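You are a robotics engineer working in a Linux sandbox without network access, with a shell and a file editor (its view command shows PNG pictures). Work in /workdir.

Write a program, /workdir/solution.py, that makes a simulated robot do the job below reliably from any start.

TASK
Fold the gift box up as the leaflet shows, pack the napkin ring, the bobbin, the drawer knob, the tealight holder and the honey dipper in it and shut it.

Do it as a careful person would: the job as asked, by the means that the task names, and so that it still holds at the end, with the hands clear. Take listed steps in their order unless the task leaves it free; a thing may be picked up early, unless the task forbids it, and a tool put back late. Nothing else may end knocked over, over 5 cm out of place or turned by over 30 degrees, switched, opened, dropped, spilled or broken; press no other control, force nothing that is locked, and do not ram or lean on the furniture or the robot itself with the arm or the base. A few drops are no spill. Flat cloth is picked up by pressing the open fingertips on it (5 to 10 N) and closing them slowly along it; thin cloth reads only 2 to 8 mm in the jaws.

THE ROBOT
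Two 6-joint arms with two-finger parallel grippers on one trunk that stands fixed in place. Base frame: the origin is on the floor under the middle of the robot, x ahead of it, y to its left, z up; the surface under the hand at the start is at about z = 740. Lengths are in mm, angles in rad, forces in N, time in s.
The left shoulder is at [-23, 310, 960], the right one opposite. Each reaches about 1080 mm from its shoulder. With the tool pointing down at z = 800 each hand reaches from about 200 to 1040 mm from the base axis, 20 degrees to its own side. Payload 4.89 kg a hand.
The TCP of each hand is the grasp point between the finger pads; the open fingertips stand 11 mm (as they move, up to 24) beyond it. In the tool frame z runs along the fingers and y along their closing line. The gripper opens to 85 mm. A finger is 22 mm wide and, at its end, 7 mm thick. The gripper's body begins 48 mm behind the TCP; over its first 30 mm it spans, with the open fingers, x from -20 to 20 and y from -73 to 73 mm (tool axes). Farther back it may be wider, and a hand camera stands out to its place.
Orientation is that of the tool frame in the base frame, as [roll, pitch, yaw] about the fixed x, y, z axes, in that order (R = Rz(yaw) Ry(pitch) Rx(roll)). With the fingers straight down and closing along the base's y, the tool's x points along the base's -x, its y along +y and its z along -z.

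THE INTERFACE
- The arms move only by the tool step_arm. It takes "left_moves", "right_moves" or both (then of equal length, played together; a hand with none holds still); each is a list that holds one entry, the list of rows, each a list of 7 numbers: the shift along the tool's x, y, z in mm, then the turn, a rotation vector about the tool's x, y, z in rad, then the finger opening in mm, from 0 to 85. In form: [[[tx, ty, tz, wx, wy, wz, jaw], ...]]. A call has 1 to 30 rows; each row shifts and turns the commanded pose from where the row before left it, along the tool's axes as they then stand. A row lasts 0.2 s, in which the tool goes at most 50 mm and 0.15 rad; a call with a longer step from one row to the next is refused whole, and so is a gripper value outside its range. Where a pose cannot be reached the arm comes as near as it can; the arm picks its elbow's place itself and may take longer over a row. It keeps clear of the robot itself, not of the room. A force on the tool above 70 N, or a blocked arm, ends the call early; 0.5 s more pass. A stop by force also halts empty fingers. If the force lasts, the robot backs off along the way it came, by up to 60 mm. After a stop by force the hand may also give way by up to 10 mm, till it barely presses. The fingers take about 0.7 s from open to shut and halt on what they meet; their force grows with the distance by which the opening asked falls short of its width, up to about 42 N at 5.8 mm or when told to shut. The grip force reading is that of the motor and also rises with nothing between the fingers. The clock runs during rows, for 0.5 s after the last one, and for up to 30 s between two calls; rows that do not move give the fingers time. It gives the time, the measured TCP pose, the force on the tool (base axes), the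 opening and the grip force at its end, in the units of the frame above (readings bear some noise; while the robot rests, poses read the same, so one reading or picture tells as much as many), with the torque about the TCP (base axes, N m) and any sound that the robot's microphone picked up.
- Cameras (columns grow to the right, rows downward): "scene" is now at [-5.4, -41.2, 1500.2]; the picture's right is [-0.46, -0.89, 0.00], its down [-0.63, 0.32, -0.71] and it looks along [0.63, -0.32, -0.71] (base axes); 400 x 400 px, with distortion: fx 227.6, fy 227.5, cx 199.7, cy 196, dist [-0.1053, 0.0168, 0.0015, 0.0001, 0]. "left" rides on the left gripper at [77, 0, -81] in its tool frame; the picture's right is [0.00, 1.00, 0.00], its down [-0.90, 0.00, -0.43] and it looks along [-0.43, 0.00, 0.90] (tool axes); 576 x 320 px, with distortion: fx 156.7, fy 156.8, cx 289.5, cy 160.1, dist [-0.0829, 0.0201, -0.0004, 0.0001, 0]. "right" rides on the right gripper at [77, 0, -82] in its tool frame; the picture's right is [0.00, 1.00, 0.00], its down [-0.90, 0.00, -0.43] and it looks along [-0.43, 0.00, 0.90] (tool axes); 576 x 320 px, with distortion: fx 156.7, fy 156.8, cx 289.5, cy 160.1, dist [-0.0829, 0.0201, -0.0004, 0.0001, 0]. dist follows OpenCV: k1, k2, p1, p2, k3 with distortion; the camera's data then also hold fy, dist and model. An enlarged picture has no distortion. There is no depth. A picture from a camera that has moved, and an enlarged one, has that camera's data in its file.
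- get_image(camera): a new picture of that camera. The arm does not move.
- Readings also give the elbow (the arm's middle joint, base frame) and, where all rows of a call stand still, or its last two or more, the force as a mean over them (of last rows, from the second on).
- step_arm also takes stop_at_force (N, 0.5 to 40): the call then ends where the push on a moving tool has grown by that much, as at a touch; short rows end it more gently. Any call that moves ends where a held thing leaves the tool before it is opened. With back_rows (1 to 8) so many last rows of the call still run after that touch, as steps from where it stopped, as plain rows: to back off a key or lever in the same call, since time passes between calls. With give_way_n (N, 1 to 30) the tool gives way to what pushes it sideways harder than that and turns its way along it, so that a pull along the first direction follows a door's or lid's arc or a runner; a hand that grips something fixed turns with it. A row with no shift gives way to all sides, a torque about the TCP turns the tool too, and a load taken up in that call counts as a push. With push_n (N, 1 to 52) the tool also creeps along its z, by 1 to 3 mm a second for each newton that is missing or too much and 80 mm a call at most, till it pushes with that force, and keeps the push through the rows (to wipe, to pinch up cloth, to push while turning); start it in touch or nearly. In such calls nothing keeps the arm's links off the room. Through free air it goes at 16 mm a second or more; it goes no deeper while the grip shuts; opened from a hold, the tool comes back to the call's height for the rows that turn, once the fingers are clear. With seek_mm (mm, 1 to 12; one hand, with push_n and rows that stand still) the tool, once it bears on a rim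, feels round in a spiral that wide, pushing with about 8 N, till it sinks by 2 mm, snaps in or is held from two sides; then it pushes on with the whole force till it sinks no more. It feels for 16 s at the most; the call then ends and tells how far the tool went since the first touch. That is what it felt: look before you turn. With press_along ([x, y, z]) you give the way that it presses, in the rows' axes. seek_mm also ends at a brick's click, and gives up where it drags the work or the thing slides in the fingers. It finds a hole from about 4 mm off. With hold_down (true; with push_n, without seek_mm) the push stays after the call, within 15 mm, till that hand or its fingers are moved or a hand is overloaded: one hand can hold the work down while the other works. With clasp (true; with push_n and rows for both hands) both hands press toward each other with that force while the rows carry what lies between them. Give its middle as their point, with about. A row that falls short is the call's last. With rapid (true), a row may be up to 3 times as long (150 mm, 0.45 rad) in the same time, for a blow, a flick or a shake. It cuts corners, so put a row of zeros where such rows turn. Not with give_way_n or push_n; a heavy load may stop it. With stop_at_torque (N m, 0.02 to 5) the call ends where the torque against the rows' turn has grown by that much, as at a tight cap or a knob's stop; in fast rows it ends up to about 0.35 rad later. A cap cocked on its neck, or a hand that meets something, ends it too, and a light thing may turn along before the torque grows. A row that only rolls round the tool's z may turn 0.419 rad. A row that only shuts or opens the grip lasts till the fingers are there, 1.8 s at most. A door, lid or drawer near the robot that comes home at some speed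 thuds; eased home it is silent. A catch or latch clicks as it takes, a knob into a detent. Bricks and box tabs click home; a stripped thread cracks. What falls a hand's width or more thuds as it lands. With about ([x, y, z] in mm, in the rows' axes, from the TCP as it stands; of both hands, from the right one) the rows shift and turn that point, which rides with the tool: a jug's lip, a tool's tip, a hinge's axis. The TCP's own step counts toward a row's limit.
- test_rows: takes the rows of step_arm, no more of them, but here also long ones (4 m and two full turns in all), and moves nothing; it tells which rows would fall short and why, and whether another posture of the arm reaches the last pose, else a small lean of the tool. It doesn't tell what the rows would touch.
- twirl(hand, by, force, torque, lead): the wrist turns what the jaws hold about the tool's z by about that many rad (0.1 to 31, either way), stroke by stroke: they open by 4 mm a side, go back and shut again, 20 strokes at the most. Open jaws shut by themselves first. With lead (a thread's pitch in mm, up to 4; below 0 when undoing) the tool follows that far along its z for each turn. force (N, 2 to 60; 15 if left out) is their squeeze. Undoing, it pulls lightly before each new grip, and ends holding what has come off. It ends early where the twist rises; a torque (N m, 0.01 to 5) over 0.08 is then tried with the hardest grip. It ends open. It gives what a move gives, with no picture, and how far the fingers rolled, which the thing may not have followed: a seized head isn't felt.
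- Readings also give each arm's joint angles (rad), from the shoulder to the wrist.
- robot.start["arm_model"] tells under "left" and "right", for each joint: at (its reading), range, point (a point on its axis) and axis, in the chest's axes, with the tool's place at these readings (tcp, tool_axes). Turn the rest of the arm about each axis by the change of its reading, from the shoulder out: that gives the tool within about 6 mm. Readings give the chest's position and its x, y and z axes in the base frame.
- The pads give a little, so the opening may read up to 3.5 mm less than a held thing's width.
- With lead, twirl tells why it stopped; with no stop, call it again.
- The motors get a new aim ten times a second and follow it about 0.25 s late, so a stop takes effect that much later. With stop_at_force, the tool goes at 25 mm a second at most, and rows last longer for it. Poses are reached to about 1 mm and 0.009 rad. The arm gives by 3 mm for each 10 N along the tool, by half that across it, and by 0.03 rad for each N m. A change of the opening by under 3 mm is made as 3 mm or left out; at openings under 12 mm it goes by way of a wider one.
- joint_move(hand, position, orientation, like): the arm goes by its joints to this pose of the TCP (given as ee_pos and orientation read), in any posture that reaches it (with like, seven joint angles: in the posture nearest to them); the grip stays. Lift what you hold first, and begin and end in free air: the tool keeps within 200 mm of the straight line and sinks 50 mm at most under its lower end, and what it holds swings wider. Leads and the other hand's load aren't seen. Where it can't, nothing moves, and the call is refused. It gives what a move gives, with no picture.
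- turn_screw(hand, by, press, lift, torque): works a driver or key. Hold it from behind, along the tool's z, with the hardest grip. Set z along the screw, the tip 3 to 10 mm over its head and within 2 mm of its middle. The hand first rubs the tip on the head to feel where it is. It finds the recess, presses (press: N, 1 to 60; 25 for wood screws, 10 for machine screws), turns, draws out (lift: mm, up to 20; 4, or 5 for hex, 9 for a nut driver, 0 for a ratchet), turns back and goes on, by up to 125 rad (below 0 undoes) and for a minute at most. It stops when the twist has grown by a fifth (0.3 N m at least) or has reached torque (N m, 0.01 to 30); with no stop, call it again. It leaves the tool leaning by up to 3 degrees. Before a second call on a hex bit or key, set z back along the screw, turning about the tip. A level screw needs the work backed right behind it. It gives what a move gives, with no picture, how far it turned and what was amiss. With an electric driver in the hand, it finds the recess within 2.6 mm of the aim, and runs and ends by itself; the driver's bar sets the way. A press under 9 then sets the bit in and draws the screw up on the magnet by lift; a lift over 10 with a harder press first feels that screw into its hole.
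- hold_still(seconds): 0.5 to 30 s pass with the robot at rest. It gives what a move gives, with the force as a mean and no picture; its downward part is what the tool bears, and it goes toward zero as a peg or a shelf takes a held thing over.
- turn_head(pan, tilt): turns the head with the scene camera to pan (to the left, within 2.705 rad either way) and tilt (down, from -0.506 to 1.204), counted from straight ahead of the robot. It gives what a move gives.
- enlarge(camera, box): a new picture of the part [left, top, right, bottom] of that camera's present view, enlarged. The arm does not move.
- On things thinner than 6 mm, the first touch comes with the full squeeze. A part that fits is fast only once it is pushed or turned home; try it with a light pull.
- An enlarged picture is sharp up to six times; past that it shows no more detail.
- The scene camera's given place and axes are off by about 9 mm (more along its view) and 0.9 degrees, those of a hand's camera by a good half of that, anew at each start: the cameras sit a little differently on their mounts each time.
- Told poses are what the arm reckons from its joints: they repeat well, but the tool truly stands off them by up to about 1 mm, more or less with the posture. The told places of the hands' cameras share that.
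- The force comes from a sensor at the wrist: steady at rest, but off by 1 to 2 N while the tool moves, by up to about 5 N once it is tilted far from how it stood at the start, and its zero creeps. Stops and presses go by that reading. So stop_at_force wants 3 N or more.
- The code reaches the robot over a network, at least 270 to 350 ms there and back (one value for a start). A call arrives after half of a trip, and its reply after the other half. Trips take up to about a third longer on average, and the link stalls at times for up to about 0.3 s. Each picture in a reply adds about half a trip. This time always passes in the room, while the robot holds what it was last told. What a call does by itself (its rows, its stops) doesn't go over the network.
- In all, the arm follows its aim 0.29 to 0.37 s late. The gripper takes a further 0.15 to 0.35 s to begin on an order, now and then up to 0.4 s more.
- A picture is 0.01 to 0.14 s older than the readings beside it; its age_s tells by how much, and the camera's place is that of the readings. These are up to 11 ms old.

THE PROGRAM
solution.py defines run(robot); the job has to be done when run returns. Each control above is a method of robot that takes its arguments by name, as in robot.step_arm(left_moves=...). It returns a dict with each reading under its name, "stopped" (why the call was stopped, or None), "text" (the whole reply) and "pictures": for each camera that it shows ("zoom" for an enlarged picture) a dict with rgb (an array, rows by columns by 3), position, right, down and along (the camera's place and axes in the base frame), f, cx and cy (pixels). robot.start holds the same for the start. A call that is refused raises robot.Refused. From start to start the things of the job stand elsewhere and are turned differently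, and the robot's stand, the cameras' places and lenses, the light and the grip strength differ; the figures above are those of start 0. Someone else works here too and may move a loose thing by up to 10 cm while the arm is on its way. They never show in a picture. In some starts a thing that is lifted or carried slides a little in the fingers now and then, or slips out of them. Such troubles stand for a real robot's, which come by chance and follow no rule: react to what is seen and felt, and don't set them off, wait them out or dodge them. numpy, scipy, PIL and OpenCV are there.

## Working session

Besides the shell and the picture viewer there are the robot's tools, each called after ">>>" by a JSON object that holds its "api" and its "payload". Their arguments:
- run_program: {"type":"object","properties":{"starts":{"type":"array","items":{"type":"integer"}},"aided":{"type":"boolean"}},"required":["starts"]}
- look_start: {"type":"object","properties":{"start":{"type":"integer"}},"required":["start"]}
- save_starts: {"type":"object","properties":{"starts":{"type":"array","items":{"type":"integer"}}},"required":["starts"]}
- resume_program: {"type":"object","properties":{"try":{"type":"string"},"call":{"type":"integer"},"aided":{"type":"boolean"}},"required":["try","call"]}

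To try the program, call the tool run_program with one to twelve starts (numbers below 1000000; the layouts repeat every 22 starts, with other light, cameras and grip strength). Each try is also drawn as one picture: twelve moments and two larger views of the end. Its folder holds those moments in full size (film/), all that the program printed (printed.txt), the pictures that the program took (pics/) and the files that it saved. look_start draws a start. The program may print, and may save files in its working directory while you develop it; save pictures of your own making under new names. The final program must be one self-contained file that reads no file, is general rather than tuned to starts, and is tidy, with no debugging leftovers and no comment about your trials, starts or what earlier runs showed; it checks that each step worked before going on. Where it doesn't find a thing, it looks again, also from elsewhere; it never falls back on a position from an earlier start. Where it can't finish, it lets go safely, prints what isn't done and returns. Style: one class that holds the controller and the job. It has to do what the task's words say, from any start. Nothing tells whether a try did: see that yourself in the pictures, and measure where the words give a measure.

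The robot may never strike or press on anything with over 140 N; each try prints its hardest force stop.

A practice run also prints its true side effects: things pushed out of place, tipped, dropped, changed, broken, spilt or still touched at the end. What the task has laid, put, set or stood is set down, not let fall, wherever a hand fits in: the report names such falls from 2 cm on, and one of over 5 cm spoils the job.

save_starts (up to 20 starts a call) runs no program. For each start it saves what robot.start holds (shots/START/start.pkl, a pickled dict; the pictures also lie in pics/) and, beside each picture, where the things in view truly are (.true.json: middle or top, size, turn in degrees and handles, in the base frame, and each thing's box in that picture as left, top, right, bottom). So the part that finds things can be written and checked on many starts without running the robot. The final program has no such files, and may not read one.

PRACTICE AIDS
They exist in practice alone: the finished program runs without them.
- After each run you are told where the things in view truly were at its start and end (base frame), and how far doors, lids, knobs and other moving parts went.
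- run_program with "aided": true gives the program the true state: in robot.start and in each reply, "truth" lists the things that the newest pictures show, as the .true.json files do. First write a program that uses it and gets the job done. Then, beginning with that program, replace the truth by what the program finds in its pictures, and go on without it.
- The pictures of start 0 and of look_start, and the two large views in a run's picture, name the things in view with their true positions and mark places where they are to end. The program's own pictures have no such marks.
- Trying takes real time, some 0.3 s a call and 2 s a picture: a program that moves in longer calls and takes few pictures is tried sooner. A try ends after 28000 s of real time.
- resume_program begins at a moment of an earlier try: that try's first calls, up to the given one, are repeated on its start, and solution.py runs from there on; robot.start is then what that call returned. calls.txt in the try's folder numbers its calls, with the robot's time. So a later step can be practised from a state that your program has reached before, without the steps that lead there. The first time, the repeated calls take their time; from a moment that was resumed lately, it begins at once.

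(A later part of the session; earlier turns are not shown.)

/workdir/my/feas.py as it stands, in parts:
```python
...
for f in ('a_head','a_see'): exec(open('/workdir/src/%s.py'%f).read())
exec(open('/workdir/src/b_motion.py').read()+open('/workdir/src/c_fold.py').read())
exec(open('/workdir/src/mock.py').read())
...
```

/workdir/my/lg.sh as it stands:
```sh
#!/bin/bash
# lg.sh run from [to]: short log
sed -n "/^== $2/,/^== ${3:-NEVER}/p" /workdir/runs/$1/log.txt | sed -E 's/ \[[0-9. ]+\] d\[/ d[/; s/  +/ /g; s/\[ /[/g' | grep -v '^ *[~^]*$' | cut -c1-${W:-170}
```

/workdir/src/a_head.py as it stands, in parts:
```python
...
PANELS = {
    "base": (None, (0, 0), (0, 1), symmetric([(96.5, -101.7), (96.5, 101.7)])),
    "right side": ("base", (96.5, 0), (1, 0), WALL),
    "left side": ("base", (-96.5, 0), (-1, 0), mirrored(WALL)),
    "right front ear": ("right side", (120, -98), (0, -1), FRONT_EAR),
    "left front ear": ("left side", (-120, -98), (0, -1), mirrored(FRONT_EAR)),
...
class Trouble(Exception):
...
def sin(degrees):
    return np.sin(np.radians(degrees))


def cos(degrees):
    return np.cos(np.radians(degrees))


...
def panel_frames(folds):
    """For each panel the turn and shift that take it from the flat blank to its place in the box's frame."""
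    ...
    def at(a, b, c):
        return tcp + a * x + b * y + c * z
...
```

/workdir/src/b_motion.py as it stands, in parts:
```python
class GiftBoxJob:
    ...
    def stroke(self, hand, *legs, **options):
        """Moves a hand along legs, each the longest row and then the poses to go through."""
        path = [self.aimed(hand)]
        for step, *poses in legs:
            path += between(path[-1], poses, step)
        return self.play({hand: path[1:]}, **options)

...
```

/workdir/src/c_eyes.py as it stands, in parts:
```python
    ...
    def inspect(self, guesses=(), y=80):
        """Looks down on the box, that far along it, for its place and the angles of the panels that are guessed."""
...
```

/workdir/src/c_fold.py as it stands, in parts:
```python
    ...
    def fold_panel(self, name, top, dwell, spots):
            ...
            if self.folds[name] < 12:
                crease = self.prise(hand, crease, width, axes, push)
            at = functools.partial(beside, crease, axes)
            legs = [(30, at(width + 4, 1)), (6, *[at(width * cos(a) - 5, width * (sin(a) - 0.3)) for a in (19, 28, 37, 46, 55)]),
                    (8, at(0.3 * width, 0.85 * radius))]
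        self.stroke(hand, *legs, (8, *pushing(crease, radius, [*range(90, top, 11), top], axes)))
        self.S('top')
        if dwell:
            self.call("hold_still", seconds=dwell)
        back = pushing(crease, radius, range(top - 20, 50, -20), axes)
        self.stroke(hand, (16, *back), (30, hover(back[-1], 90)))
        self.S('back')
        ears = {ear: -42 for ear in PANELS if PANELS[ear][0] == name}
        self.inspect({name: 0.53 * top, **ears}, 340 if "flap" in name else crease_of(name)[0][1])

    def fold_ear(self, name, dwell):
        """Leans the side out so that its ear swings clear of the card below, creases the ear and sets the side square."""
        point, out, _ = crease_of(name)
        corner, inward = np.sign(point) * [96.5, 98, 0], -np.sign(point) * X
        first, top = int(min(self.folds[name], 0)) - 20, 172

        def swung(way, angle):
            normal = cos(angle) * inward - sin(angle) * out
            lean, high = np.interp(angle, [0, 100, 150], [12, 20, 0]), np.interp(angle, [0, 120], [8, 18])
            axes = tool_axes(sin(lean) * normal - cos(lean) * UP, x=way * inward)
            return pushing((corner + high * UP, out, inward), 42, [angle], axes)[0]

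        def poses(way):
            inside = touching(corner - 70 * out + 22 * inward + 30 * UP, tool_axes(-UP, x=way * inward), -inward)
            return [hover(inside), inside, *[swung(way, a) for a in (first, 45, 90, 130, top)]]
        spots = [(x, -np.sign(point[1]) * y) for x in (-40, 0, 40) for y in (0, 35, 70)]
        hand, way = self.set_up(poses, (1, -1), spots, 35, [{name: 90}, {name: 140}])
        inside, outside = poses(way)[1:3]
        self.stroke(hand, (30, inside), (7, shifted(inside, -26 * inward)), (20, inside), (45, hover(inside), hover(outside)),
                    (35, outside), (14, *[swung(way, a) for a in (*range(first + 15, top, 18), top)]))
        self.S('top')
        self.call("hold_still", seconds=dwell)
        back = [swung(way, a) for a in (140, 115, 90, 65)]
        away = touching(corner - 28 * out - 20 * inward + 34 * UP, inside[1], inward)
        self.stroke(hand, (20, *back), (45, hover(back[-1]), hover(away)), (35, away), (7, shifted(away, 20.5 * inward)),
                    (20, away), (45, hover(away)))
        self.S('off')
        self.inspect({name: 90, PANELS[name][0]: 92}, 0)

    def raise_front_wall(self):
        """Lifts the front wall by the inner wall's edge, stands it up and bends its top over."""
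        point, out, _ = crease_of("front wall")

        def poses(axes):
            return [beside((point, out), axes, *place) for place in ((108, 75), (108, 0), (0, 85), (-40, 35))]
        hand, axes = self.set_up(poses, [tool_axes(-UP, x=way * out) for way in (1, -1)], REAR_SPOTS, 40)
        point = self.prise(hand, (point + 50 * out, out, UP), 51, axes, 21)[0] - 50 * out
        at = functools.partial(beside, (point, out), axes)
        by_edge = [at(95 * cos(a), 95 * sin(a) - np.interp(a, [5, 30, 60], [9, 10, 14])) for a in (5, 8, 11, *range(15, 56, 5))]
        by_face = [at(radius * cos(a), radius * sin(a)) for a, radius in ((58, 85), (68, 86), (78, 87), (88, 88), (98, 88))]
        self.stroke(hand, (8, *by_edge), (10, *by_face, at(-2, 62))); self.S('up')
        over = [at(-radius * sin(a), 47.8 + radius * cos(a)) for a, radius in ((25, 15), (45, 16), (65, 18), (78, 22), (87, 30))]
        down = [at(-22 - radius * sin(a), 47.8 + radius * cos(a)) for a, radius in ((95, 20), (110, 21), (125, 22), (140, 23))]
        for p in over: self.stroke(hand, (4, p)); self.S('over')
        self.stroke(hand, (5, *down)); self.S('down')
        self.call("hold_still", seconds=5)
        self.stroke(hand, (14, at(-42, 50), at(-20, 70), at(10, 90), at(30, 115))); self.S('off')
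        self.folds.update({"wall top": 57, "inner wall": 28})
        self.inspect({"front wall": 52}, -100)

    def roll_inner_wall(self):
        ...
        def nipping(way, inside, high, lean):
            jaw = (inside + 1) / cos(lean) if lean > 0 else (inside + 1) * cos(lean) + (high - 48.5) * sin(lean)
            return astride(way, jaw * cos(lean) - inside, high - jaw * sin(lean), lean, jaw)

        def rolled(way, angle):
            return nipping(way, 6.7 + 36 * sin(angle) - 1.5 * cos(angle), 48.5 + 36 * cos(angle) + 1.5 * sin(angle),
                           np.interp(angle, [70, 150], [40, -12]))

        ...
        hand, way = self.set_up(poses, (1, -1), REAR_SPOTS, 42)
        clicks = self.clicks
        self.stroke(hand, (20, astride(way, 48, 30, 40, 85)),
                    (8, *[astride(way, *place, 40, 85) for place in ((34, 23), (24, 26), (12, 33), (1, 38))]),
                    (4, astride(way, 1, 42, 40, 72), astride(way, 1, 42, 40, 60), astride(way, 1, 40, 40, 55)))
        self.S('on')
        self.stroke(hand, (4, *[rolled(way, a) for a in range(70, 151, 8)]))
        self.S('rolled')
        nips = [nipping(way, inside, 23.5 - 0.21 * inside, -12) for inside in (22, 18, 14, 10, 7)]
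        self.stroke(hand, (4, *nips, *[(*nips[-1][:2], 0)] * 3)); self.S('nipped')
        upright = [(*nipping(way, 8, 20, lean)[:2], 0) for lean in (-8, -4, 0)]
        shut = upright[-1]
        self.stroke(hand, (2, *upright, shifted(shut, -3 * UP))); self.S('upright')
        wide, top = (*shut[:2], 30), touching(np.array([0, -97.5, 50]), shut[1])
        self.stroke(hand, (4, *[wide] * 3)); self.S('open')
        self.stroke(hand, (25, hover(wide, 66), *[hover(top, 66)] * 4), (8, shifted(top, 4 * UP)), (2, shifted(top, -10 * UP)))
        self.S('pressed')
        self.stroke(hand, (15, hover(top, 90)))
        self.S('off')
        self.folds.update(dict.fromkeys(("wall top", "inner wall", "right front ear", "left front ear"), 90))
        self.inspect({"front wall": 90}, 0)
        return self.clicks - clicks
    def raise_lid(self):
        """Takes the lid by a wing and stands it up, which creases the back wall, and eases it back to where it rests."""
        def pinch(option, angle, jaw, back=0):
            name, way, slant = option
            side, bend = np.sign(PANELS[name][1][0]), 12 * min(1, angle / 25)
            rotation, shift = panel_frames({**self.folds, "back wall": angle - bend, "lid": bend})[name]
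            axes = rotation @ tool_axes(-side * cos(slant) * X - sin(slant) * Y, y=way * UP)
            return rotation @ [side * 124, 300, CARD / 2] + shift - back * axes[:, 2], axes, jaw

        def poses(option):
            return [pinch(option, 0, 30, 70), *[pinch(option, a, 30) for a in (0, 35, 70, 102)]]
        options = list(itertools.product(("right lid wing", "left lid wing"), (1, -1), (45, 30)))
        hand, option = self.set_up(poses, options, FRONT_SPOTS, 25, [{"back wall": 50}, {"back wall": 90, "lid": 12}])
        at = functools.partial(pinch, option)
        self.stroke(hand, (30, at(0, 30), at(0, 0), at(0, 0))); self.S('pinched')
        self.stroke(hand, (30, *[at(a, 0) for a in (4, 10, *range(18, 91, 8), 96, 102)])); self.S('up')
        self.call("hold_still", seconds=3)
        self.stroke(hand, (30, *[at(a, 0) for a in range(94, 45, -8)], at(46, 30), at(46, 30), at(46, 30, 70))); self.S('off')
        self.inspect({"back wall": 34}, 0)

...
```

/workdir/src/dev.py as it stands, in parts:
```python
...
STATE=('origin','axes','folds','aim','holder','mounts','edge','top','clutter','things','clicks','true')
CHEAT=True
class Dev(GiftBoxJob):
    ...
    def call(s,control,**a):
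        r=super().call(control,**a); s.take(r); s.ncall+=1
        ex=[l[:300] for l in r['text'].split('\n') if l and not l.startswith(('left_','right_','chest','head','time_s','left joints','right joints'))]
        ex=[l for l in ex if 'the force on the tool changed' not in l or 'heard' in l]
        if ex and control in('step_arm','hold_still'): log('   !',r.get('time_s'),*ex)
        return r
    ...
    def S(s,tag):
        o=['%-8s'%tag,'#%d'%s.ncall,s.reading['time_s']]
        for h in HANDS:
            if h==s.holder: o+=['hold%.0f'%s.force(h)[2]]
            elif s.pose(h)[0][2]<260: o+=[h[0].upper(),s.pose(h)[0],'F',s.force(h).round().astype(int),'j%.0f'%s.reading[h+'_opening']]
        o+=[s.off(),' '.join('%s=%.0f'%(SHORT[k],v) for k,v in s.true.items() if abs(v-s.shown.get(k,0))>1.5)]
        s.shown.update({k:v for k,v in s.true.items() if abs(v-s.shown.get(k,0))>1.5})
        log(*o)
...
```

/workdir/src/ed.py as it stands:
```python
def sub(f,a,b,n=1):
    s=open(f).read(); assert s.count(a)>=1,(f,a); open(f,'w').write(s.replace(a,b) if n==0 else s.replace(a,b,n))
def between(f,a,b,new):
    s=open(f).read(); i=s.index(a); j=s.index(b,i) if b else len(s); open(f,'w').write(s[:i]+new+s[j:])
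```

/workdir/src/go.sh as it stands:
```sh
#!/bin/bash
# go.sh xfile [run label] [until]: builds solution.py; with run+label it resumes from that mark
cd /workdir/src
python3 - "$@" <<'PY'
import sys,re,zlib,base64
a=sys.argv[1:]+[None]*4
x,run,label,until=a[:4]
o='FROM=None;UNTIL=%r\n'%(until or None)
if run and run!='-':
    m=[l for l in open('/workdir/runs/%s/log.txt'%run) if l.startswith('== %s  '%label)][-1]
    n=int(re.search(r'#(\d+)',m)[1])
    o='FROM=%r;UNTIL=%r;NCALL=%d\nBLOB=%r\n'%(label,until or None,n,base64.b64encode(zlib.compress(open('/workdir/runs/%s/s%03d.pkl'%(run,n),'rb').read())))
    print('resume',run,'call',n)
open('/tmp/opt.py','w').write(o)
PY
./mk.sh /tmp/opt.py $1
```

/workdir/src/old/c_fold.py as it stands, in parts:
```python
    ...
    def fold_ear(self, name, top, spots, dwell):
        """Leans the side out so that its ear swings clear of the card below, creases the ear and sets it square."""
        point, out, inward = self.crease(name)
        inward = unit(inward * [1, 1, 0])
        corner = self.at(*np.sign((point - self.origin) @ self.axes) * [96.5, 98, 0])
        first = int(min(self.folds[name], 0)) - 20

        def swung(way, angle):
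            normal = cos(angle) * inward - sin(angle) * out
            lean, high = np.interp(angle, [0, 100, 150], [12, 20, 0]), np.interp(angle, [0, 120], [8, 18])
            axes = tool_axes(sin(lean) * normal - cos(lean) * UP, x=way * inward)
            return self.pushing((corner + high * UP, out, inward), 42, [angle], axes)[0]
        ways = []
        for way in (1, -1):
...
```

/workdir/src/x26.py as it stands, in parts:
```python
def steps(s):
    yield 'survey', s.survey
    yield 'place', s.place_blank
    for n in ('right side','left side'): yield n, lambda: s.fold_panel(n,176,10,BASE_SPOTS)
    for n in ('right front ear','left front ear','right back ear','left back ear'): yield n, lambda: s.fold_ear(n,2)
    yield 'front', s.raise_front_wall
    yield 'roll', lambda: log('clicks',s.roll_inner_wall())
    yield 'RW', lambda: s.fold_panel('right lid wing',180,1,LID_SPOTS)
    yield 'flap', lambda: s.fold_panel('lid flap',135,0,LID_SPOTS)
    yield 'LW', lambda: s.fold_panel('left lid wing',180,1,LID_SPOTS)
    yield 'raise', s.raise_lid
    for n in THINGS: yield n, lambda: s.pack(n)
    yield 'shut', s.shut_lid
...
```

```bash
cd /workdir; my/lg.sh 065_start16 front | sed -E 's/\|.*//'
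```

```text
== front #136 t=344 cpu=1
plan right 0 spot [0. 50.] az 0 tilt 25 room 24 cpu 0.5
 fit [138, 139] ok [(201, 237), (71, 89)] d[0.5 -0.6] -0.1 
floor -3.0 #143 359.0 hold40 R [-0.4 -220.6 23.5] F [-1 2 1] j0 d[1.6 -1.2] 0.1 
push #145 362.6 hold41 R [0.2 -213.8 23.9] F [1 -20 1] j0 d[2. -1.] -0.2 
t45 #146 364.9 hold40 R [0.5 -199.5 56.7] F [-1 -13 8] j0 d[2. -0.5] -0.2 WT=15 IW=33
rest #147 366.9 hold40 R [0.4 -220.1 26.3] F [-1 1 0] j0 d[2.1 -0.6] -0.3 WT=2 IW=15
up #148 373.8 hold40 R [0.5 -114.3 88.4] F [-1 -1 3] j0 d[2.2 -0.6] -0.2 FW=86 WT=6 IW=20
over #149 375.2 hold40 R [0.6 -109.6 87.8] F [0 -2 3] j0 d[2.1 -0.6] -0.2 FW=91
over #150 376.6 hold40 R [0.4 -106.6 86.9] F [-1 -8 4] j0 d[2.1 -0.6] -0.2 WT=12 LFE=106 IW=23 RFE=112
over #151 378.1 hold40 R [0.4 -102.7 84.7] F [0 -10 8] j0 d[2.3 -0.4] -0.3 WT=25 LFE=108 IW=28 RFE=117
over #152 379.4 hold40 R [0.9 -96.3 81.9] F [-2 -6 6] j0 d[2.4 -0.6] -0.3 WT=46
over #153 381.1 hold40 R [0.7 -86.6 78.3] F [-1 -3 5] j0 d[2.3 -0.6] -0.3 WT=58 LFE=107 RFE=114
down #154 383.9 hold38 R [0.8 -76. 75.8] F [-8 3 34] j0 d[2.7 -0.4] -0.3 WT=66 RFE=106
off #156 393.0 hold40 R [0. -145.7 140.9] F [-1 1 -1] j0 d[3. -1.] -0.6 LS=92 FW=52 WT=47 LFE=100 IW=16 RFE=103
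 fit [159] ok [(342, 371)] d[0.9 -2.1] -0.1 FW 49(52)+-1.3 
 fit [159] ok [(300, 324)] d[0.7 -1.6] -0.2 FW 51(52)+-1.5 
== roll #159 t=400 cpu=2
plan left 0 spot [0. 50.] az 120 tilt 45 room 20 cpu 0.5
 fit [163, 164] ok [(321, 338), (152, 188)] d[1.5 -1. ] 0.1 
on #167 422.1 L [-0.2 -94.2 75.5] F [0 -1 0] j55 hold40 d[2. 1.1] 0.1 FW=88 RFE=95
rolled #168 425.9 L [-0.7 -85.6 48.8] F [0 2 6] j34 hold40 d[2.2 1.2] 0.0 FW=91 WT=99 LFE=93 IW=44 RFE=93
nipped #169 428.5 L [-0.7 -94.5 51.8] F [-2 4 7] j12 hold40 d[2.1 1.2] -0.0 WT=70 LFE=90 IW=110 RFE=90
upright #170 430.7 L [-0.3 -97.3 51.9] F [-3 6 19] j9 hold41 d[2.4 1.2] -0.1 WT=62 IW=118
open #171 432.4 L [-0.4 -97.3 46.7] F [-1 2 1] j30 hold42 d[2.4 1.2] -0.1 FW=88 WT=68 IW=90
pressed #172 437.2 L [-0.2 -97.4 74.1] F [-2 5 20] j0 hold41 d[2.3 1.2] -0.2 FW=51 WT=55 IW=67 RFE=88
off #173 440.1 L [0.7 -96.9 114.1] F [0 0 0] j0 hold41 d[2.4 1.2] -0.1 WT=53 IW=65
 fit [178] ok [(301, 351)] d[-0.1 -0.6] -0.1 FW 93(51)+-3.4 
 fit [178] ok [(351, 375)] d[0.1 -0.5] -0.1 FW 46(51)+-2.5 
clicks 0
== end #178 t=454 cpu=3
final #180 457.1 d[0.4 -0.8] -0.1 RBE=95 LBE=98 RS=91 LS=92 FW=51 WT=53 LFE=88 IW=65 RFE=88
```

```bash
cd /workdir/src; python3 - <<'EOF'
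from ed import *
f='c_fold.py'
between(f,'        over = [at(-radius','        self.call("hold_still", seconds=5)','''        over = [at(-radius * sin(a), 47.8 + radius * cos(a)) for a, radius in ((20, 21), (40, 21), (60, 23), (75, 27), (85, 36))]
        self.stroke(hand, (4, *over)); self.S('over')
''')
sub(f,'at(-2, 62)','at(-3, 68)')
sub(f,'''        self.call("hold_still", seconds=5)
        self.stroke(hand, (14, at(-42, 50), at(-20, 70), at(10, 90), at(30, 115)))''','''        self.call("hold_still", seconds=3)
        self.stroke(hand, (14, at(-20, 70), at(10, 90), at(30, 115)))''')
sub(f,'{"wall top": 57, "inner wall": 28}','{"wall top": 40, "inner wall": 16}')
sub(f,"np.interp(angle, [70, 150], [40, -12])","np.interp(angle, [70, 150], [40, -10])")
between(f,"        nips = [nipping","        wide, top = ",'''        self.call("hold_still", seconds=2)
        nips = [nipping(way, inside, 22.5 - 0.18 * inside, -10) for inside in (22, 18, 14, 10, 7)]
        self.stroke(hand, (4, *nips, *[(*nips[-1][:2], 0)] * 3)); self.S('nipped')
        for leans in ((-13,-16),(-19,-22)):
            self.stroke(hand, (2, *[(*nipping(way, 7, 22 + 0.25 * (lean + 10), lean)[:2], 0) for lean in leans])); self.S('sheared')
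        jaw = self.reading[hand + "_opening"] + 1
        for leans in ((-22,-22,-22),(-21,-20,-19,-18),(-17,-16,-15,-14),(-13,-12,-11,-10)):
            self.stroke(hand, (2, *[(*nipping(way, 7-(lean+22)*-0.2, 20, lean)[:2], jaw) for lean in leans])); self.S('eased')
        shut = nipping(way, 8, 20, 0)
''')
sub('dev.py',"        s.shown.update({k:v","""        if s.true.get('wall top',0)+s.true.get('inner wall',0)>130 and TAB:
            R,t=panel_frames(s.true)['inner wall']; o+=['tab',(R@[0,-204.9,1.5]+t)[1:]+[101.7,0]]
        s.shown.update({k:v""")
sub('dev.py',"CHEAT=True","CHEAT=True; TAB=True")
EOF
./go.sh x26.py 064_start16 front roll
```

```text
resume 064_start16 call 136
```

>>> {"api": "resume_program", "payload": {"try": "064_start16", "call": 136, "aided": true}}

```text
start 16: the program ran to its end; ended at 460 s after 46 calls; force stops 0; side effects: none; picture: runs/066_start16/film.png
truly, at the start (base frame, mm): gift box middle [746.0, 207.0, 741.0], turned 53.0 degrees; napkin ring middle [1022.0, 186.0, 751.0], turned 85.0 degrees; gift box inside top [744.0, 208.0, 743.0], turned 53.0 degrees; bobbin middle [881.0, 124.0, 755.0], turned 32.0 degrees; drawer knob middle [991.0, 92.0, 752.0], turned -140.0 degrees; tealight holder middle [1112.0, 269.0, 751.0], turned -147.0 degrees; honey dipper middle [843.0, 25.0, 752.0], turned -35.0 degrees; gift box lid middle [548.0, 354.0, 741.0], turned to 0.0 degrees (shut 90.0, open 0.0); gift box right lid wing middle [612.0, 445.0, 741.0], turned to 0.0 degrees (shut 90.0, open 0.0); gift box back wall middle [645.0, 282.0, 741.0], turned to -0.0 degrees (shut 90.0, open 0.0); gift box right back ear middle [717.0, 378.0, 741.0], turned to 0.0 degrees (shut 90.0, open 0.0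); gift box left lid wing middle [479.0, 267.0, 741.0], turned to 0.0 degrees (shut 90.0, open 0.0); gift box lid flap middle [455.0, 423.0, 741.0], turned to 0.0 degrees (shut 90.0, open 0.0); gift box left back ear middle [573.0, 185.0, 741.0], turned to 0.0 degrees (shut 90.0, open 0.0); gift box right side middle [818.0, 304.0, 741.0], turned to 0.0 degrees (shut 90.0, open 0.0); gift box left side middle [674.0, 110.0, 741.0], turned to 0.0 degrees (shut 90.0, open 0.0)
truly, at the end (base frame, mm): gift box middle [586.0, 301.0, 741.0], turned 47.0 degrees; napkin ring middle [1022.0, 186.0, 751.0], turned 85.0 degrees; gift box inside top [585.0, 302.0, 743.0], turned 47.0 degrees; bobbin middle [961.0, 314.0, 752.0], turned 32.0 degrees; drawer knob middle [991.0, 92.0, 752.0], turned -140.0 degrees; tealight holder middle [1112.0, 269.0, 751.0], turned -147.0 degrees; honey dipper middle [908.0, -53.0, 751.0], turned 8.0 degrees; gift box lid flap middle [323.0, 549.0, 742.0], turned to 0.0 degrees (shut 90.0, open 0.0); gift box right lid wing middle [481.0, 553.0, 742.0], turned to 0.0 degrees (shut 90.0, open 0.0); gift box lid middle [407.0, 470.0, 742.0], turned to -0.1 degrees (shut 90.0, open 0.0); gift box right back ear middle [564.0, 417.0, 765.0], turned to 94.7 degrees (shut 90.0, open 0.0); gift box left lid wing middle [329.0, 391.0, 742.0], turned to 0.0 degrees (shut 90.0, open 0.0); gift box back wall middle [495.0, 387.0, 742.0], turned to 0.1 degrees (shut 90.0, open 0.0); gift box left back ear middle [470.0, 315.0, 765.0], turned to 97.9 degrees (shut 90.0, open 0.0)
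truly, parts that move: gift box lid turns from 90 (shut) to 0 (open) degrees: 0 at the start, -0.2 to 0 on the way, -0.1 at the end; gift box right lid wing turns from 90 (shut) to 0 (open) degrees: 0 at the start, 0 to 0 on the way, 0 at the end; gift box back wall turns from 90 (shut) to 0 (open) degrees: -0 at the start, -0 to 0.2 on the way, 0.1 at the end; gift box right back ear turns from 90 (shut) to 0 (open) degrees: 0 at the start, 0 to 95 on the way, 94.7 at the end; gift box left lid wing turns from 90 (shut) to 0 (open) degrees: 0 at the start, 0 to 0 on the way, 0 at the end; gift box lid flap turns from 90 (shut) to 0 (open) degrees: 0 at the start, 0 to 0 on the way, 0 at the end; gift box left back ear turns from 90 (shut) to 0 (open) degrees: 0 at the start, 0 to 98.2 on the way, 97.9 at the end; gift box right side turns from 90 (shut) to 0 (open) degrees: 0 at the start, 0 to 92 on the way, 91.7 at the end
```

```bash
cd /workdir; my/lg.sh 066_start16 front | sed -E 's/\|.*//' | tail -n +7
```

```text
rest #147 366.6 hold40 R [0.2 -219.4 26.6] F [-1 1 0] j0 d[2.1 -0.6] -0.3 WT=2 IW=16
up #148 373.5 hold40 R [0.8 -111.8 93.7] F [-1 -1 2] j0 d[2.2 -0.7] -0.2 FW=86 WT=6 IW=22
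over #149 376.7 hold40 R [0.9 -78.6 78.2] F [-1 -2 5] j0 d[2.3 -0.8] -0.1 FW=91 WT=56 LFE=106 IW=33 RFE=112
off #151 383.1 hold40 R [-0.2 -143.8 139.8] F [-1 0 0] j0 d[2.3 -1. ] -0.1 FW=51 WT=30 LFE=100 IW=16
 fit [154] ok [(399, 441)] d[1.7 -1.3] 0.0 FW 48(51)+-0.9 
 fit [154] ok [(397, 439)] d[1.7 -1.4] 0.0 FW 48(51)+-1.0 
== roll #154 t=390 cpu=1
plan left 0 spot [0. 50.] az 120 tilt 45 room 20 cpu 0.5
 fit [158, 159] ok [(333, 352), (157, 190)] d[1. -0.7] 0.2 
on #162 412.4 L [0. -94.3 76.7] F [1 1 1] j56 hold40 d[3.1 0.9] 0.1 FW=88 WT=31 RFE=95
rolled #163 416.3 L [-0.2 -88.8 53.8] F [-1 -4 16] j47 hold40 d[3.2 0.8] 0.0 LS=91 FW=76 WT=24 LFE=94 IW=100
nipped #165 421.9 L [-0. -90.2 54.1] F [-2 20 19] j47 hold40 d[3.2 1. ] 0.0 LFE=89 RFE=89
sheared #166 423.3 L [0.2 -89.9 52.3] F [-1 16 13] j47 hold40 d[3.2 0.8] 0.0 WT=20 IW=104
sheared #167 424.8 L [0.1 -89.4 50.1] F [-1 12 11] j47 hold40 d[3.2 0.6] 0.1 
eased #168 427.9 L [-0.6 -93.6 48.3] F [-1 -3 4] j48 hold40 d[3.4 0.7] 0.1 FW=70 WT=30 IW=61
eased #169 429.8 L [0.3 -94.2 48.1] F [0 -3 2] j48 hold40 d[3.4 0.7] 0.2 
eased #170 431.8 L [-0.4 -95.1 47.4] F [-1 -2 1] j48 hold40 d[3.3 0.7] 0.0 
eased #171 433.6 L [-0.1 -95.5 47.1] F [0 -2 1] j48 hold40 d[3.3 0.7] 0.1 
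open #172 435.4 L [-0.3 -100.2 52.3] F [0 -6 11] j40 hold40 d[3.3 0.7] 0.0 FW=74 WT=15
 ! 437.4 stopped in row 3 (left hand): the held thing left the tool; the commanded pose is now the measured one
pressed #174 441.1 L [-0.4 -101.4 69.8] F [-5 -16 19] j13 hold41 d[3.6 1.2] -0.2 FW=36 WT=59 IW=68
off #175 442.9 L [-0.3 -95.4 109.1] F [-2 -2 0] j5 hold41 d[3.7 1.2] -0.1 FW=65 WT=23 IW=38
 fit [180] ok [(309, 342)] d[-0.4 2.1] -0.4 FW 41(44)+-2.7 
 fit [180] ok [(324, 349)] d[-0.2 0.6] -0.4 FW 31(44)+-4.7 
 WRONG {'front wall': (31, 43.8)}
clicks 0
== end #180 t=456 cpu=3
final #182 459.4 d[-0.5 0.7] -0.2 RBE=95 LBE=98 RS=92 LS=92 FW=44 WT=24 LFE=90 IW=48 RFE=89
```

```bash
cd /workdir/src; python3 - <<'EOF'
from ed import *
f='c_fold.py'
between(f,'        over = [at(-radius','        self.call("hold_still", seconds=3)\n        self.stroke(hand, (14, at(-20','''        over = [at(-radius * sin(a), 47.8 + radius * cos(a)) for a, radius in ((20, 21), (40, 21), (58, 23), (68, 30), (75, 37), (85, 41))]
        down = [at(-22 - radius * sin(a), 47.8 + radius * cos(a)) for a, radius in ((95, 20), (110, 21), (125, 22), (140, 23))]
        self.stroke(hand, (4, *over)); self.S('over')
        self.stroke(hand, (3, *down)); self.S('down')
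''')
sub(f,'''        self.call("hold_still", seconds=3)
        self.stroke(hand, (14, at(-20, 70)''','''        self.call("hold_still", seconds=4)
        self.stroke(hand, (14, at(-42, 50), at(-20, 70)''')
sub(f,'{"wall top": 40, "inner wall": 16}','{"wall top": 57, "inner wall": 28}')
sub(f,'def fold_ear(self, name, dwell):','def fold_ear(self, name, top):')
sub(f,'first, top = int(min(self.folds[name], 0)) - 20, 172','first = int(min(self.folds[name], 0)) - 20')
sub(f,'''        self.call("hold_still", seconds=dwell)
        back = [swung(way, a) for a in (140, 115, 90, 65)]''','''        back = [swung(way, a) for a in np.linspace(top - 20, 0.55 * top - 25, 4)]''')
sub(f,'self.inspect({name: 90, PANELS[name][0]: 92}, 0)','self.inspect({name: 0.55 * top, PANELS[name][0]: 90}, 0)')
sub('x26.py','s.fold_ear(n,2)',"s.fold_ear(n,145 if 'front' in n else 162)")
EOF
./go.sh x26.py 064_start16 "right front ear" roll
```

```text
resume 064_start16 call 87
```

>>> {"api": "resume_program", "payload": {"try": "064_start16", "call": 87, "aided": true}}

```text
start 16: the program ran to its end; ended at 487 s after 99 calls; force stops 0; side effects: none; picture: runs/067_start16/film.png
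truly, at the start (base frame, mm): gift box middle [746.0, 207.0, 741.0], turned 53.0 degrees; napkin ring middle [1022.0, 186.0, 751.0], turned 85.0 degrees; gift box inside top [744.0, 208.0, 743.0], turned 53.0 degrees; bobbin middle [881.0, 124.0, 755.0], turned 32.0 degrees; drawer knob middle [991.0, 92.0, 752.0], turned -140.0 degrees; tealight holder middle [1112.0, 269.0, 751.0], turned -147.0 degrees; honey dipper middle [843.0, 25.0, 752.0], turned -35.0 degrees; gift box lid middle [548.0, 354.0, 741.0], turned to 0.0 degrees (shut 90.0, open 0.0); gift box right lid wing middle [612.0, 445.0, 741.0], turned to 0.0 degrees (shut 90.0, open 0.0); gift box back wall middle [645.0, 282.0, 741.0], turned to -0.0 degrees (shut 90.0, open 0.0); gift box right back ear middle [717.0, 378.0, 741.0], turned to 0.0 degrees (shut 90.0, open 0.0); gift box left lid wing middle [479.0, 267.0, 741.0], turned to 0.0 degrees (shut 90.0, open 0.0); gift box lid flap middle [455.0, 423.0, 741.0], turned to 0.0 degrees (shut 90.0, open 0.0); gift box left back ear middle [573.0, 185.0, 741.0], turned to 0.0 degrees (shut 90.0, open 0.0); gift box right side middle [818.0, 304.0, 741.0], turned to 0.0 degrees (shut 90.0, open 0.0); gift box left side middle [674.0, 110.0, 741.0], turned to 0.0 degrees (shut 90.0, open 0.0)
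truly, at the end (base frame, mm): gift box middle [608.0, 274.0, 741.0], turned 46.0 degrees; napkin ring middle [1022.0, 186.0, 751.0], turned 85.0 degrees; gift box inside top [607.0, 275.0, 743.0], turned 46.0 degrees; bobbin middle [961.0, 314.0, 752.0], turned 32.0 degrees; drawer knob middle [991.0, 92.0, 752.0], turned -140.0 degrees; tealight holder middle [1112.0, 269.0, 751.0], turned -147.0 degrees; honey dipper middle [908.0, -53.0, 751.0], turned 8.0 degrees; gift box lid flap middle [346.0, 524.0, 742.0], turned to 0.0 degrees (shut 90.0, open 0.0); gift box right lid wing middle [504.0, 526.0, 742.0], turned to 0.0 degrees (shut 90.0, open 0.0); gift box lid middle [430.0, 444.0, 741.0], turned to -0.0 degrees (shut 90.0, open 0.0); gift box left lid wing middle [351.0, 366.0, 741.0], turned to 0.0 degrees (shut 90.0, open 0.0); gift box right back ear middle [582.0, 395.0, 765.0], turned to 80.5 degrees (shut 90.0, open 0.0)
truly, parts that move: gift box lid turns from 90 (shut) to 0 (open) degrees: 0 at the start, -0.5 to 0 on the way, -0 at the end; gift box right lid wing turns from 90 (shut) to 0 (open) degrees: 0 at the start, 0 to 0 on the way, 0 at the end; gift box back wall turns from 90 (shut) to 0 (open) degrees: -0 at the start, -0 to 0.4 on the way, -0 at the end; gift box right back ear turns from 90 (shut) to 0 (open) degrees: 0 at the start, -78.9 to 154.9 on the way, 80.5 at the end; gift box left lid wing turns from 90 (shut) to 0 (open) degrees: 0 at the start, 0 to 0 on the way, 0 at the end; gift box lid flap turns from 90 (shut) to 0 (open) degrees: 0 at the start, 0 to 0 on the way, 0 at the end; gift box left back ear turns from 90 (shut) to 0 (open) degrees: 0 at the start, -75.3 to 161.2 on the way, 83.5 at the end; gift box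 right side turns from 90 (shut) to 0 (open) degrees: 0 at the start, 0 to 161.2 on the way, 91.2 at the end
```

```bash
cd /workdir; my/lg.sh 067_start16 "right front ear" | sed -E 's/\|.*//' | grep -v "^plan\|fit.*, .*ok"
```

```text
== right front ear #87 t=198 cpu=1
top #96 224.0 L [59.1 -72.4 41.2] F [-1 -1 0] j0 hold34 d[2.5 -0.7] -0.1 RS=88 RFE=142
off #97 229.1 L [126.8 -70. 97.9] F [0 0 0] j0 hold35 d[2.9 -0.8] -0.1 RS=92 RFE=73
 fit [101] ok [(443, 487)] d[1.6 -0.8] -0.1 RFE 78(73)+-6.5 RS 93(92)+-0.6 
 fit [101] ok [(445, 488)] d[1.6 -0.8] -0.1 RFE 75(73)+-6.1 RS 93(92)+-0.6 
== left front ear #101 t=238 cpu=2
top #108 259.3 hold35 R [-59.9 -72.2 40.9] F [0 -1 -1] j0 d[1.7 -1. ] -0.2 LS=84 LFE=145
off #109 264.4 hold34 R [-127.1 -70.6 97.7] F [0 0 0] j0 d[1.9 -1.1] -0.2 LS=86 LFE=77
 fit [112] ok [(430, 483)] d[1.5 -0.6] 0.0 LFE 80(77)+-6.4 LS 87(86)+-0.4 
 fit [112] ok [(430, 484)] d[1.5 -0.6] 0.0 LFE 79(77)+-6.3 LS 87(86)+-0.4 
== right back ear #112 t=271 cpu=4
top #119 290.9 L [69.2 65.3 42.4] F [-1 0 0] j0 hold35 d[2. -0.5] 0.1 RBE=155 RS=87
off #120 296.9 L [127.8 69.6 97.8] F [0 0 0] j0 hold35 d[2.3 -0.5] 0.1 RBE=80 RS=92
 fit [123] ok [(405, 444)] d[1.4 -0.5] 0.1 RBE 87(80)+-7.2 RS 93(92)+-0.7 
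 fit [123] ok [(406, 443)] d[1.4 -0.5] 0.1 RBE 82(80)+-6.6 RS 93(92)+-0.7 
== left back ear #123 t=304 cpu=5
top #130 323.6 L [-71.3 65.9 43.5] F [0 0 0] j0 hold35 d[1.4 -0.5] 0.1 LBE=161 LS=84
off #131 329.6 L [-128. 69.8 100.2] F [-1 0 0] j0 hold35 d[1.8 -0.4] -0.0 LBE=84 LS=85
 fit [134] ok [(370, 397)] d[1.4 -0.7] -0.0 LBE 88(84)+-6.6 LS 86(85)+-0.5 
 fit [134] ok [(369, 397)] d[1.4 -0.7] -0.0 LBE 91(84)+-7.1 LS 86(85)+-0.5 
== front #134 t=337 cpu=6
floor -3.0 #141 352.0 hold41 R [0. -219.9 23.5] F [-1 1 1] j0 d[2. -1.1] -0.1 
push #143 355.3 hold42 R [-0.4 -213.8 23.7] F [0 -21 2] j0 d[2.1 -1. ] -0.0 
t45 #144 357.5 hold41 R [-0.4 -200.7 57.6] F [-3 -16 9] j0 d[2.2 -0.6] -0.1 WT=15 IW=29
rest #145 359.5 hold41 R [-0.1 -219.9 26.9] F [-1 0 0] j0 d[2.3 -0.8] -0.1 WT=2 IW=10
up #146 366.3 hold41 R [-0.2 -111.9 93.7] F [-1 -1 2] j0 d[2.4 -0.9] -0.2 LS=83 FW=87 WT=7 LFE=89 IW=16 RFE=89
over #147 370.1 hold40 R [0.1 -74.7 80.8] F [-2 -4 6] j0 d[2.7 -0.9] -0.3 FW=93 WT=55 LFE=109 IW=27 RFE=109
down #148 372.7 hold40 R [0.3 -75. 65. ] F [-2 4 15] j0 d[2.8 -1. ] -0.3 LS=91 FW=91 WT=99 LFE=93 IW=32 RFE=93 tab [43.4 15.7]
off #150 380.8 hold41 R [-0.3 -144.6 140.2] F [-1 1 0] j0 d[2.8 -1.1] -0.4 FW=51 WT=57 LFE=88 IW=18 RFE=90
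 fit [153] ok [(365, 369)] d[1.2 -2.5] 0.0 FW 48(51)+-1.2 
 fit [153] ok [(363, 367)] d[1.2 -2.5] 0.0 FW 48(51)+-1.2 
== roll #153 t=388 cpu=7
 fit [162] ok [(442, 474)] d[1.1 -0.2] -0.0 
on #168 434.0 L [-0.6 -94.7 75.7] F [-1 0 0] j55 hold40 d[2. 2.8] -0.6 FW=84
rolled #169 437.8 L [-0.6 -86.2 48.3] F [0 2 6] j32 hold40 d[2. 2.9] -0.6 FW=88 WT=98 IW=48 tab [33.7 8.9]
nipped #171 444.1 L [-0.4 -93.2 50.3] F [-2 8 7] j12 hold41 d[2.3 2.6] -0.6 FW=90 WT=70 LFE=90 IW=110 tab [6.2 2.8]
 ! 445.5 heard: click, click
sheared #172 445.5 L [-0.5 -92.3 49.4] F [1 4 4] j14 hold41 d[2.5 2.3] -0.6 WT=80 IW=101 tab [6.2 1.8]
sheared #173 447.0 L [-0.5 -90.9 49.8] F [2 4 9] j16 hold41 d[2.5 2.3] -0.6 tab [6.3 1.7]
eased #174 449.4 L [-0.8 -91.6 48. ] F [-1 5 3] j18 hold41 d[2.4 2.5] -0.7 tab [6.3 1.9]
eased #175 451.2 L [-0.6 -92.7 47.7] F [-2 3 2] j18 hold41 d[2.4 2.5] -0.7 tab [6.2 1.9]
eased #176 453.1 L [-0.5 -94.1 47.6] F [-1 2 1] j17 hold41 d[2.4 2.5] -0.7 tab [7.2 2. ]
eased #177 455.2 L [-0. -95.3 47. ] F [0 0 1] j17 hold41 d[2.7 2.6] -0.6 tab [7.4 2. ]
open #178 458.0 L [-0.2 -98.3 45.3] F [0 -1 1] j30 hold41 d[2.9 2.8] -0.8 tab [7.4 2. ]
pressed #179 462.8 L [-0.2 -96.9 74.5] F [-5 5 25] j0 hold40 d[3.2 2.6] -0.7 WT=83 IW=96 tab [7.4 1.5]
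off #180 464.6 L [-0. -97.3 113.8] F [0 0 0] j0 hold40 d[3.2 2.6] -0.7 tab [7.4 1.4]
 fit [184] ok [(439, 443)] d[-0.5 0.4] 0.0 FW 90(89)+-0.6 
 fit [184] ok [(438, 442)] d[-0.5 0.4] 0.0 FW 90(89)+-0.6 
clicks 2
== end #184 t=483 cpu=18
final #186 486.6 d[-0.6 0.2] -0.0 RBE=80 LBE=84 RS=91 LS=91 FW=89 WT=84 LFE=90 IW=95 RFE=90 tab [7.4 1.4]
```

```bash
cd /workdir; my/lg.sh 067_start16 roll | sed -E 's/\|.*//' | head -7; sed -n '153,168p' runs/067_start16/calls.txt | tr '\n' ';'; python3 my/vv.py r 064_start16 241 252 254 276 306 308
```

```text
== roll #153 t=388 cpu=7
plan left 0 spot [40. 50.] az 140 tilt 45 room 20 cpu 0.5
 fit [157, 158] ok [(321, 350), (148, 177)] d[0.4 5.5] 0.3 
 fit [162] ok [(442, 474)] d[1.1 -0.2] -0.0 
plan left 0 spot [40. 50.] az 140 tilt 45 room 19 cpu 0.5
on #168 434.0 L [-0.6 -94.7 75.7] F [-1 0 0] j55 hold40 d[2. 2.8] -0.6 FW=84
rolled #169 437.8 L [-0.6 -86.2 48.3] F [0 2 6] j32 hold40 d[2. 2.9] -0.6 FW=88 WT=98 IW=48 tab [33.7 8.9]
153 388.4 s enlarge;154 392.2 s step_arm;155 397.5 s step_arm;156 400.9 s step_arm;157 401.3 s enlarge;158 401.8 s enlarge;159 405.8 s step_arm;160 411.0 s step_arm;161 413.2 s step_arm;162 413.5 s enlarge;163 416.8 s step_arm;164 422.1 s step_arm;165 425.6 s step_arm;166 427.6 s step_arm;167 429.3 s step_arm;168 434.0 s step_arm;
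```

View /workdir/my/a.png

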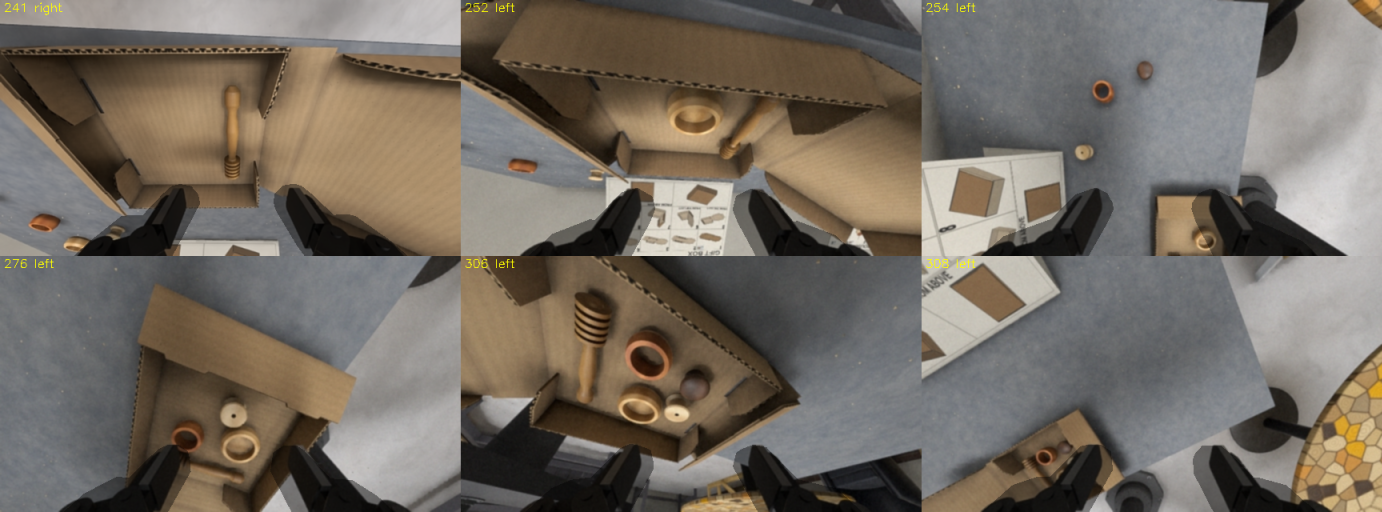

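```bash
cd /workdir; cat my/feas.py | head -50
```

```text
import os,sys,time,builtins; os.chdir('/tmp')
for f in ('a_head','a_see'): exec(open('/workdir/src/%s.py'%f).read())
exec(open('/workdir/src/b_motion.py').read()+open('/workdir/src/c_fold.py').read())
exec(open('/workdir/src/mock.py').read())
class Done(Exception): pass
class F(GiftBoxJob):
    def S(s,*a): pass
    def travel(s,g): raise Done(list(g)[0])
def feas(h0,off,x,y,yaw,steps=None):
    s=F(Mock()); E=turn(UP,h0); s.edge=(E[:,0],off); s.origin=E@[off+x,y,740]; s.axes=turn(UP,h0+yaw)
    G=GRID@E[:2,:2]-[off,0]; m=(G[...,0]>400)&(G[...,1]>-330)&(G[...,1]<110); s.clutter=distance_from(m)-distance_from(~m)
    S=[('RS',lambda:s.fold_panel('right side',176,0,BASE_SPOTS),{'right side':90}),('LS',lambda:s.fold_panel('left side',176,0,BASE_SPOTS),{'left side':90})]
    S+=[(k,lambda n=n:s.fold_ear(n,1),{n:90}) for k,n in (('RF','right front ear'),('LF','left front ear'),('RB','right back ear'),('LB','left back ear'))]
    S+=[('FW',s.raise_front_wall,{'front wall':52,'wall top':57,'inner wall':28}),('IW',s.roll_inner_wall,{'front wall':90,'wall top':90,'inner wall':90})]
    S+=[(k,lambda n=n,t=t:s.fold_panel(n,t,0,LID_SPOTS),{n:a}) for k,n,t,a in (('RW','right lid wing',180,95),('FL','lid flap',135,63),('LW','left lid wing',180,95))]
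    S+=[('UP',s.raise_lid,{'back wall':34}),('SH',s.shut_lid,{})]
    o=[]
    for k,f,u in S:
        if steps is None or k in steps:
            try: f()
            except Done as d: o.append('%s:%s%2.0f'%(k,d.args[0][0],s.note if np.isscalar(s.note) else s.note[-1]))
            except Trouble: o.append(k+':---')
        s.folds.update(u)
    return ' '.join(o)
if __name__=='__main__':
    for a in eval(sys.argv[1]):
        t=time.time(); print(a,feas(*a),'%.0fs'%(time.time()-t),flush=True)
```

```bash
cd /workdir; sed -i "s/    def travel(s,g): raise Done(list(g)\[0\])/    def travel(s,g): raise Done(list(g)[0])\n    def approach(s,m): m()/; s/s.fold_ear(n,1)/s.fold_ear(n,150)/" my/feas.py; (python3 my/feas.py "[(0,o,88,y,0) for o in (404,470) for y in (-260,-190,-115,-50)]" > my/f1.txt &  python3 my/feas.py "[(45,o,88,y,0) for o in (466,520,580) for y in (-290,-227,-157)]" > my/f2.txt; wait); cat my/f1.txt my/f2.txt
```

```text
(0, 404, 88, -260, 0) RS:r24 LS:r24 RF:r24 LF:r11 RB:l24 LB:l24 FW:r24 IW:r24 RW:l24 FL:l24 LW:r24 UP:r24 SH:l22 13s
(0, 404, 88, -190, 0) RS:l24 LS:r24 RF:r24 LF:r24 RB:l24 LB:l24 FW:r24 IW:r24 RW:l24 FL:l24 LW:r24 UP:r13 SH:l22 12s
(0, 404, 88, -115, 0) RS:l24 LS:r24 RF:r24 LF:r24 RB:l24 LB:l24 FW:r24 IW:r24 RW:l24 FL:l24 LW:r24 UP:l24 SH:l22 12s
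(0, 404, 88, -50, 0) RS:l24 LS:r24 RF:l24 LF:r24 RB:l24 LB:l24 FW:r24 IW:r24 RW:l24 FL:l24 LW:r24 UP:l24 SH:l22 12s
(0, 470, 88, -260, 0) RS:r24 LS:r24 RF:r24 LF:r24 RB:l24 LB:l24 FW:r24 IW:r24 RW:l24 FL:l24 LW:r24 UP:r22 SH:l22 10s
(0, 470, 88, -190, 0) RS:l24 LS:r24 RF:r24 LF:r24 RB:l24 LB:l24 FW:r24 IW:r24 RW:l24 FL:l24 LW:r24 UP:r11 SH:l22 11s
(0, 470, 88, -115, 0) RS:l24 LS:r24 RF:r24 LF:r24 RB:l24 LB:l24 FW:r24 IW:r24 RW:l24 FL:l24 LW:r24 UP:l11 SH:l22 12s
(0, 470, 88, -50, 0) RS:l24 LS:r24 RF:r24 LF:r24 RB:l24 LB:l24 FW:r24 IW:r24 RW:l24 FL:l24 LW:r24 UP:l24 SH:l22 11s
(45, 466, 88, -290, 0) RS:l24 LS:l24 RF:l24 LF:r24 RB:l24 LB:l24 FW:r24 IW:r24 RW:l24 FL:l24 LW:l24 UP:l24 SH:l17 10s
(45, 466, 88, -227, 0) RS:l24 LS:l24 RF:l24 LF:r24 RB:l24 LB:l24 FW:r24 IW:r24 RW:l24 FL:l16 LW:l24 UP:l24 SH:l17 9s
(45, 466, 88, -157, 0) RS:l24 LS:r24 RF:l24 LF:r24 RB:l24 LB:r24 FW:r24 IW:r24 RW:l24 FL:l 2 LW:r 2 UP:l24 SH:l 7 8s
(45, 520, 88, -290, 0) RS:l24 LS:l24 RF:l24 LF:r24 RB:l24 LB:l24 FW:r24 IW:r23 RW:l24 FL:l24 LW:l24 UP:l24 SH:l20 8s
(45, 520, 88, -227, 0) RS:l24 LS:l24 RF:l24 LF:r24 RB:l24 LB:l24 FW:r24 IW:r24 RW:l24 FL:l24 LW:l24 UP:l24 SH:l20 7s
(45, 520, 88, -157, 0) RS:l24 LS:r24 RF:l24 LF:r24 RB:l24 LB:r24 FW:r24 IW:r24 RW:l24 FL:l24 LW:r24 UP:l24 SH:l17 7s
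(45, 580, 88, -290, 0) RS:l24 LS:l24 RF:l24 LF:r24 RB:l24 LB:r24 FW:l24 IW:--- RW:l24 FL:l24 LW:r24 UP:l24 SH:l15 6s
(45, 580, 88, -227, 0) RS:l24 LS:r24 RF:l24 LF:r24 RB:l24 LB:l21 FW:l24 IW:l21 RW:l24 FL:l24 LW:r23 UP:l24 SH:l15 6s
(45, 580, 88, -157, 0) RS:l24 LS:r24 RF:l24 LF:r24 RB:l24 LB:l22 FW:l24 IW:l23 RW:l24 FL:l24 LW:r24 UP:l24 SH:l15 6s
```

```bash
cd /workdir; sed -i 's/(1, -1), (45, 30)))/(1, -1), (45, 30, 15, 60, 0)))/' src/c_fold.py; sed -i "s/def approach(s,m): m()/def approach(s,m): m()\n    def plan(s,*a):\n        r=super().plan(*a); s.ix=r[1]; return r/; s/o.append('%s:%s%2.0f'%(k,d.args\[0\]\[0\],s.note if np.isscalar(s.note) else s.note\[-1\]))/o.append('%s:%s%2.0f'%(k,d.args[0][0],s.note if np.isscalar(s.note) else s.note[-1])+('(%d)'%s.ix if k=='UP' else ''))/" my/feas.py; (python3 my/feas.py "[(0,o,88,y,0,['UP']) for o in (404,440,470) for y in (-215,-190,-160,-130)]" > my/f1.txt &  python3 my/feas.py "[(45,o,88,y,0,['IW','FL','LW','UP','SH']) for o in (466,500,580) for y in (-250,-230,-210,-190)]" > my/f2.txt; wait); cat my/f1.txt my/f2.txt
```

```text
(0, 404, 88, -215, 0, ['UP']) UP:r20(1) 1s
(0, 404, 88, -190, 0, ['UP']) UP:l16(18) 1s
(0, 404, 88, -160, 0, ['UP']) UP:l24(3) 0s
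(0, 404, 88, -130, 0, ['UP']) UP:l24(3) 1s
(0, 440, 88, -215, 0, ['UP']) UP:l16(18) 1s
(0, 440, 88, -190, 0, ['UP']) UP:l16(18) 1s
(0, 440, 88, -160, 0, ['UP']) UP:l21(18) 1s
(0, 440, 88, -130, 0, ['UP']) UP:l24(3) 1s
(0, 470, 88, -215, 0, ['UP']) UP:l16(18) 1s
(0, 470, 88, -190, 0, ['UP']) UP:l16(18) 1s
(0, 470, 88, -160, 0, ['UP']) UP:l20(18) 1s
(0, 470, 88, -130, 0, ['UP']) UP:l24(18) 1s
(45, 466, 88, -250, 0, ['IW', 'FL', 'LW', 'UP', 'SH']) IW:r24 FL:l24 LW:l24 UP:l24(0) SH:l17 3s
(45, 466, 88, -230, 0, ['IW', 'FL', 'LW', 'UP', 'SH']) IW:r24 FL:l17 LW:l24 UP:l24(0) SH:l17 3s
(45, 466, 88, -210, 0, ['IW', 'FL', 'LW', 'UP', 'SH']) IW:r24 FL:l11 LW:l24 UP:l24(0) SH:l17 3s
(45, 466, 88, -190, 0, ['IW', 'FL', 'LW', 'UP', 'SH']) IW:r24 FL:l 6 LW:l22 UP:l24(0) SH:l16 3s
(45, 500, 88, -250, 0, ['IW', 'FL', 'LW', 'UP', 'SH']) IW:r24 FL:l24 LW:l24 UP:l24(0) SH:l17 3s
(45, 500, 88, -230, 0, ['IW', 'FL', 'LW', 'UP', 'SH']) IW:r24 FL:l24 LW:l24 UP:l24(0) SH:l17 3s
(45, 500, 88, -210, 0, ['IW', 'FL', 'LW', 'UP', 'SH']) IW:r24 FL:l24 LW:l24 UP:l24(0) SH:l17 2s
(45, 500, 88, -190, 0, ['IW', 'FL', 'LW', 'UP', 'SH']) IW:r24 FL:l24 LW:l24 UP:l24(0) SH:l17 2s
(45, 580, 88, -250, 0, ['IW', 'FL', 'LW', 'UP', 'SH']) IW:l17 FL:l24 LW:r24 UP:l24(0) SH:l15 2s
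(45, 580, 88, -230, 0, ['IW', 'FL', 'LW', 'UP', 'SH']) IW:l21 FL:l24 LW:r24 UP:l24(0) SH:l15 2s
(45, 580, 88, -210, 0, ['IW', 'FL', 'LW', 'UP', 'SH']) IW:l21 FL:l24 LW:l24 UP:l24(0) SH:l15 2s
(45, 580, 88, -190, 0, ['IW', 'FL', 'LW', 'UP', 'SH']) IW:l23 FL:l24 LW:r24 UP:l24(0) SH:l15 2s
```

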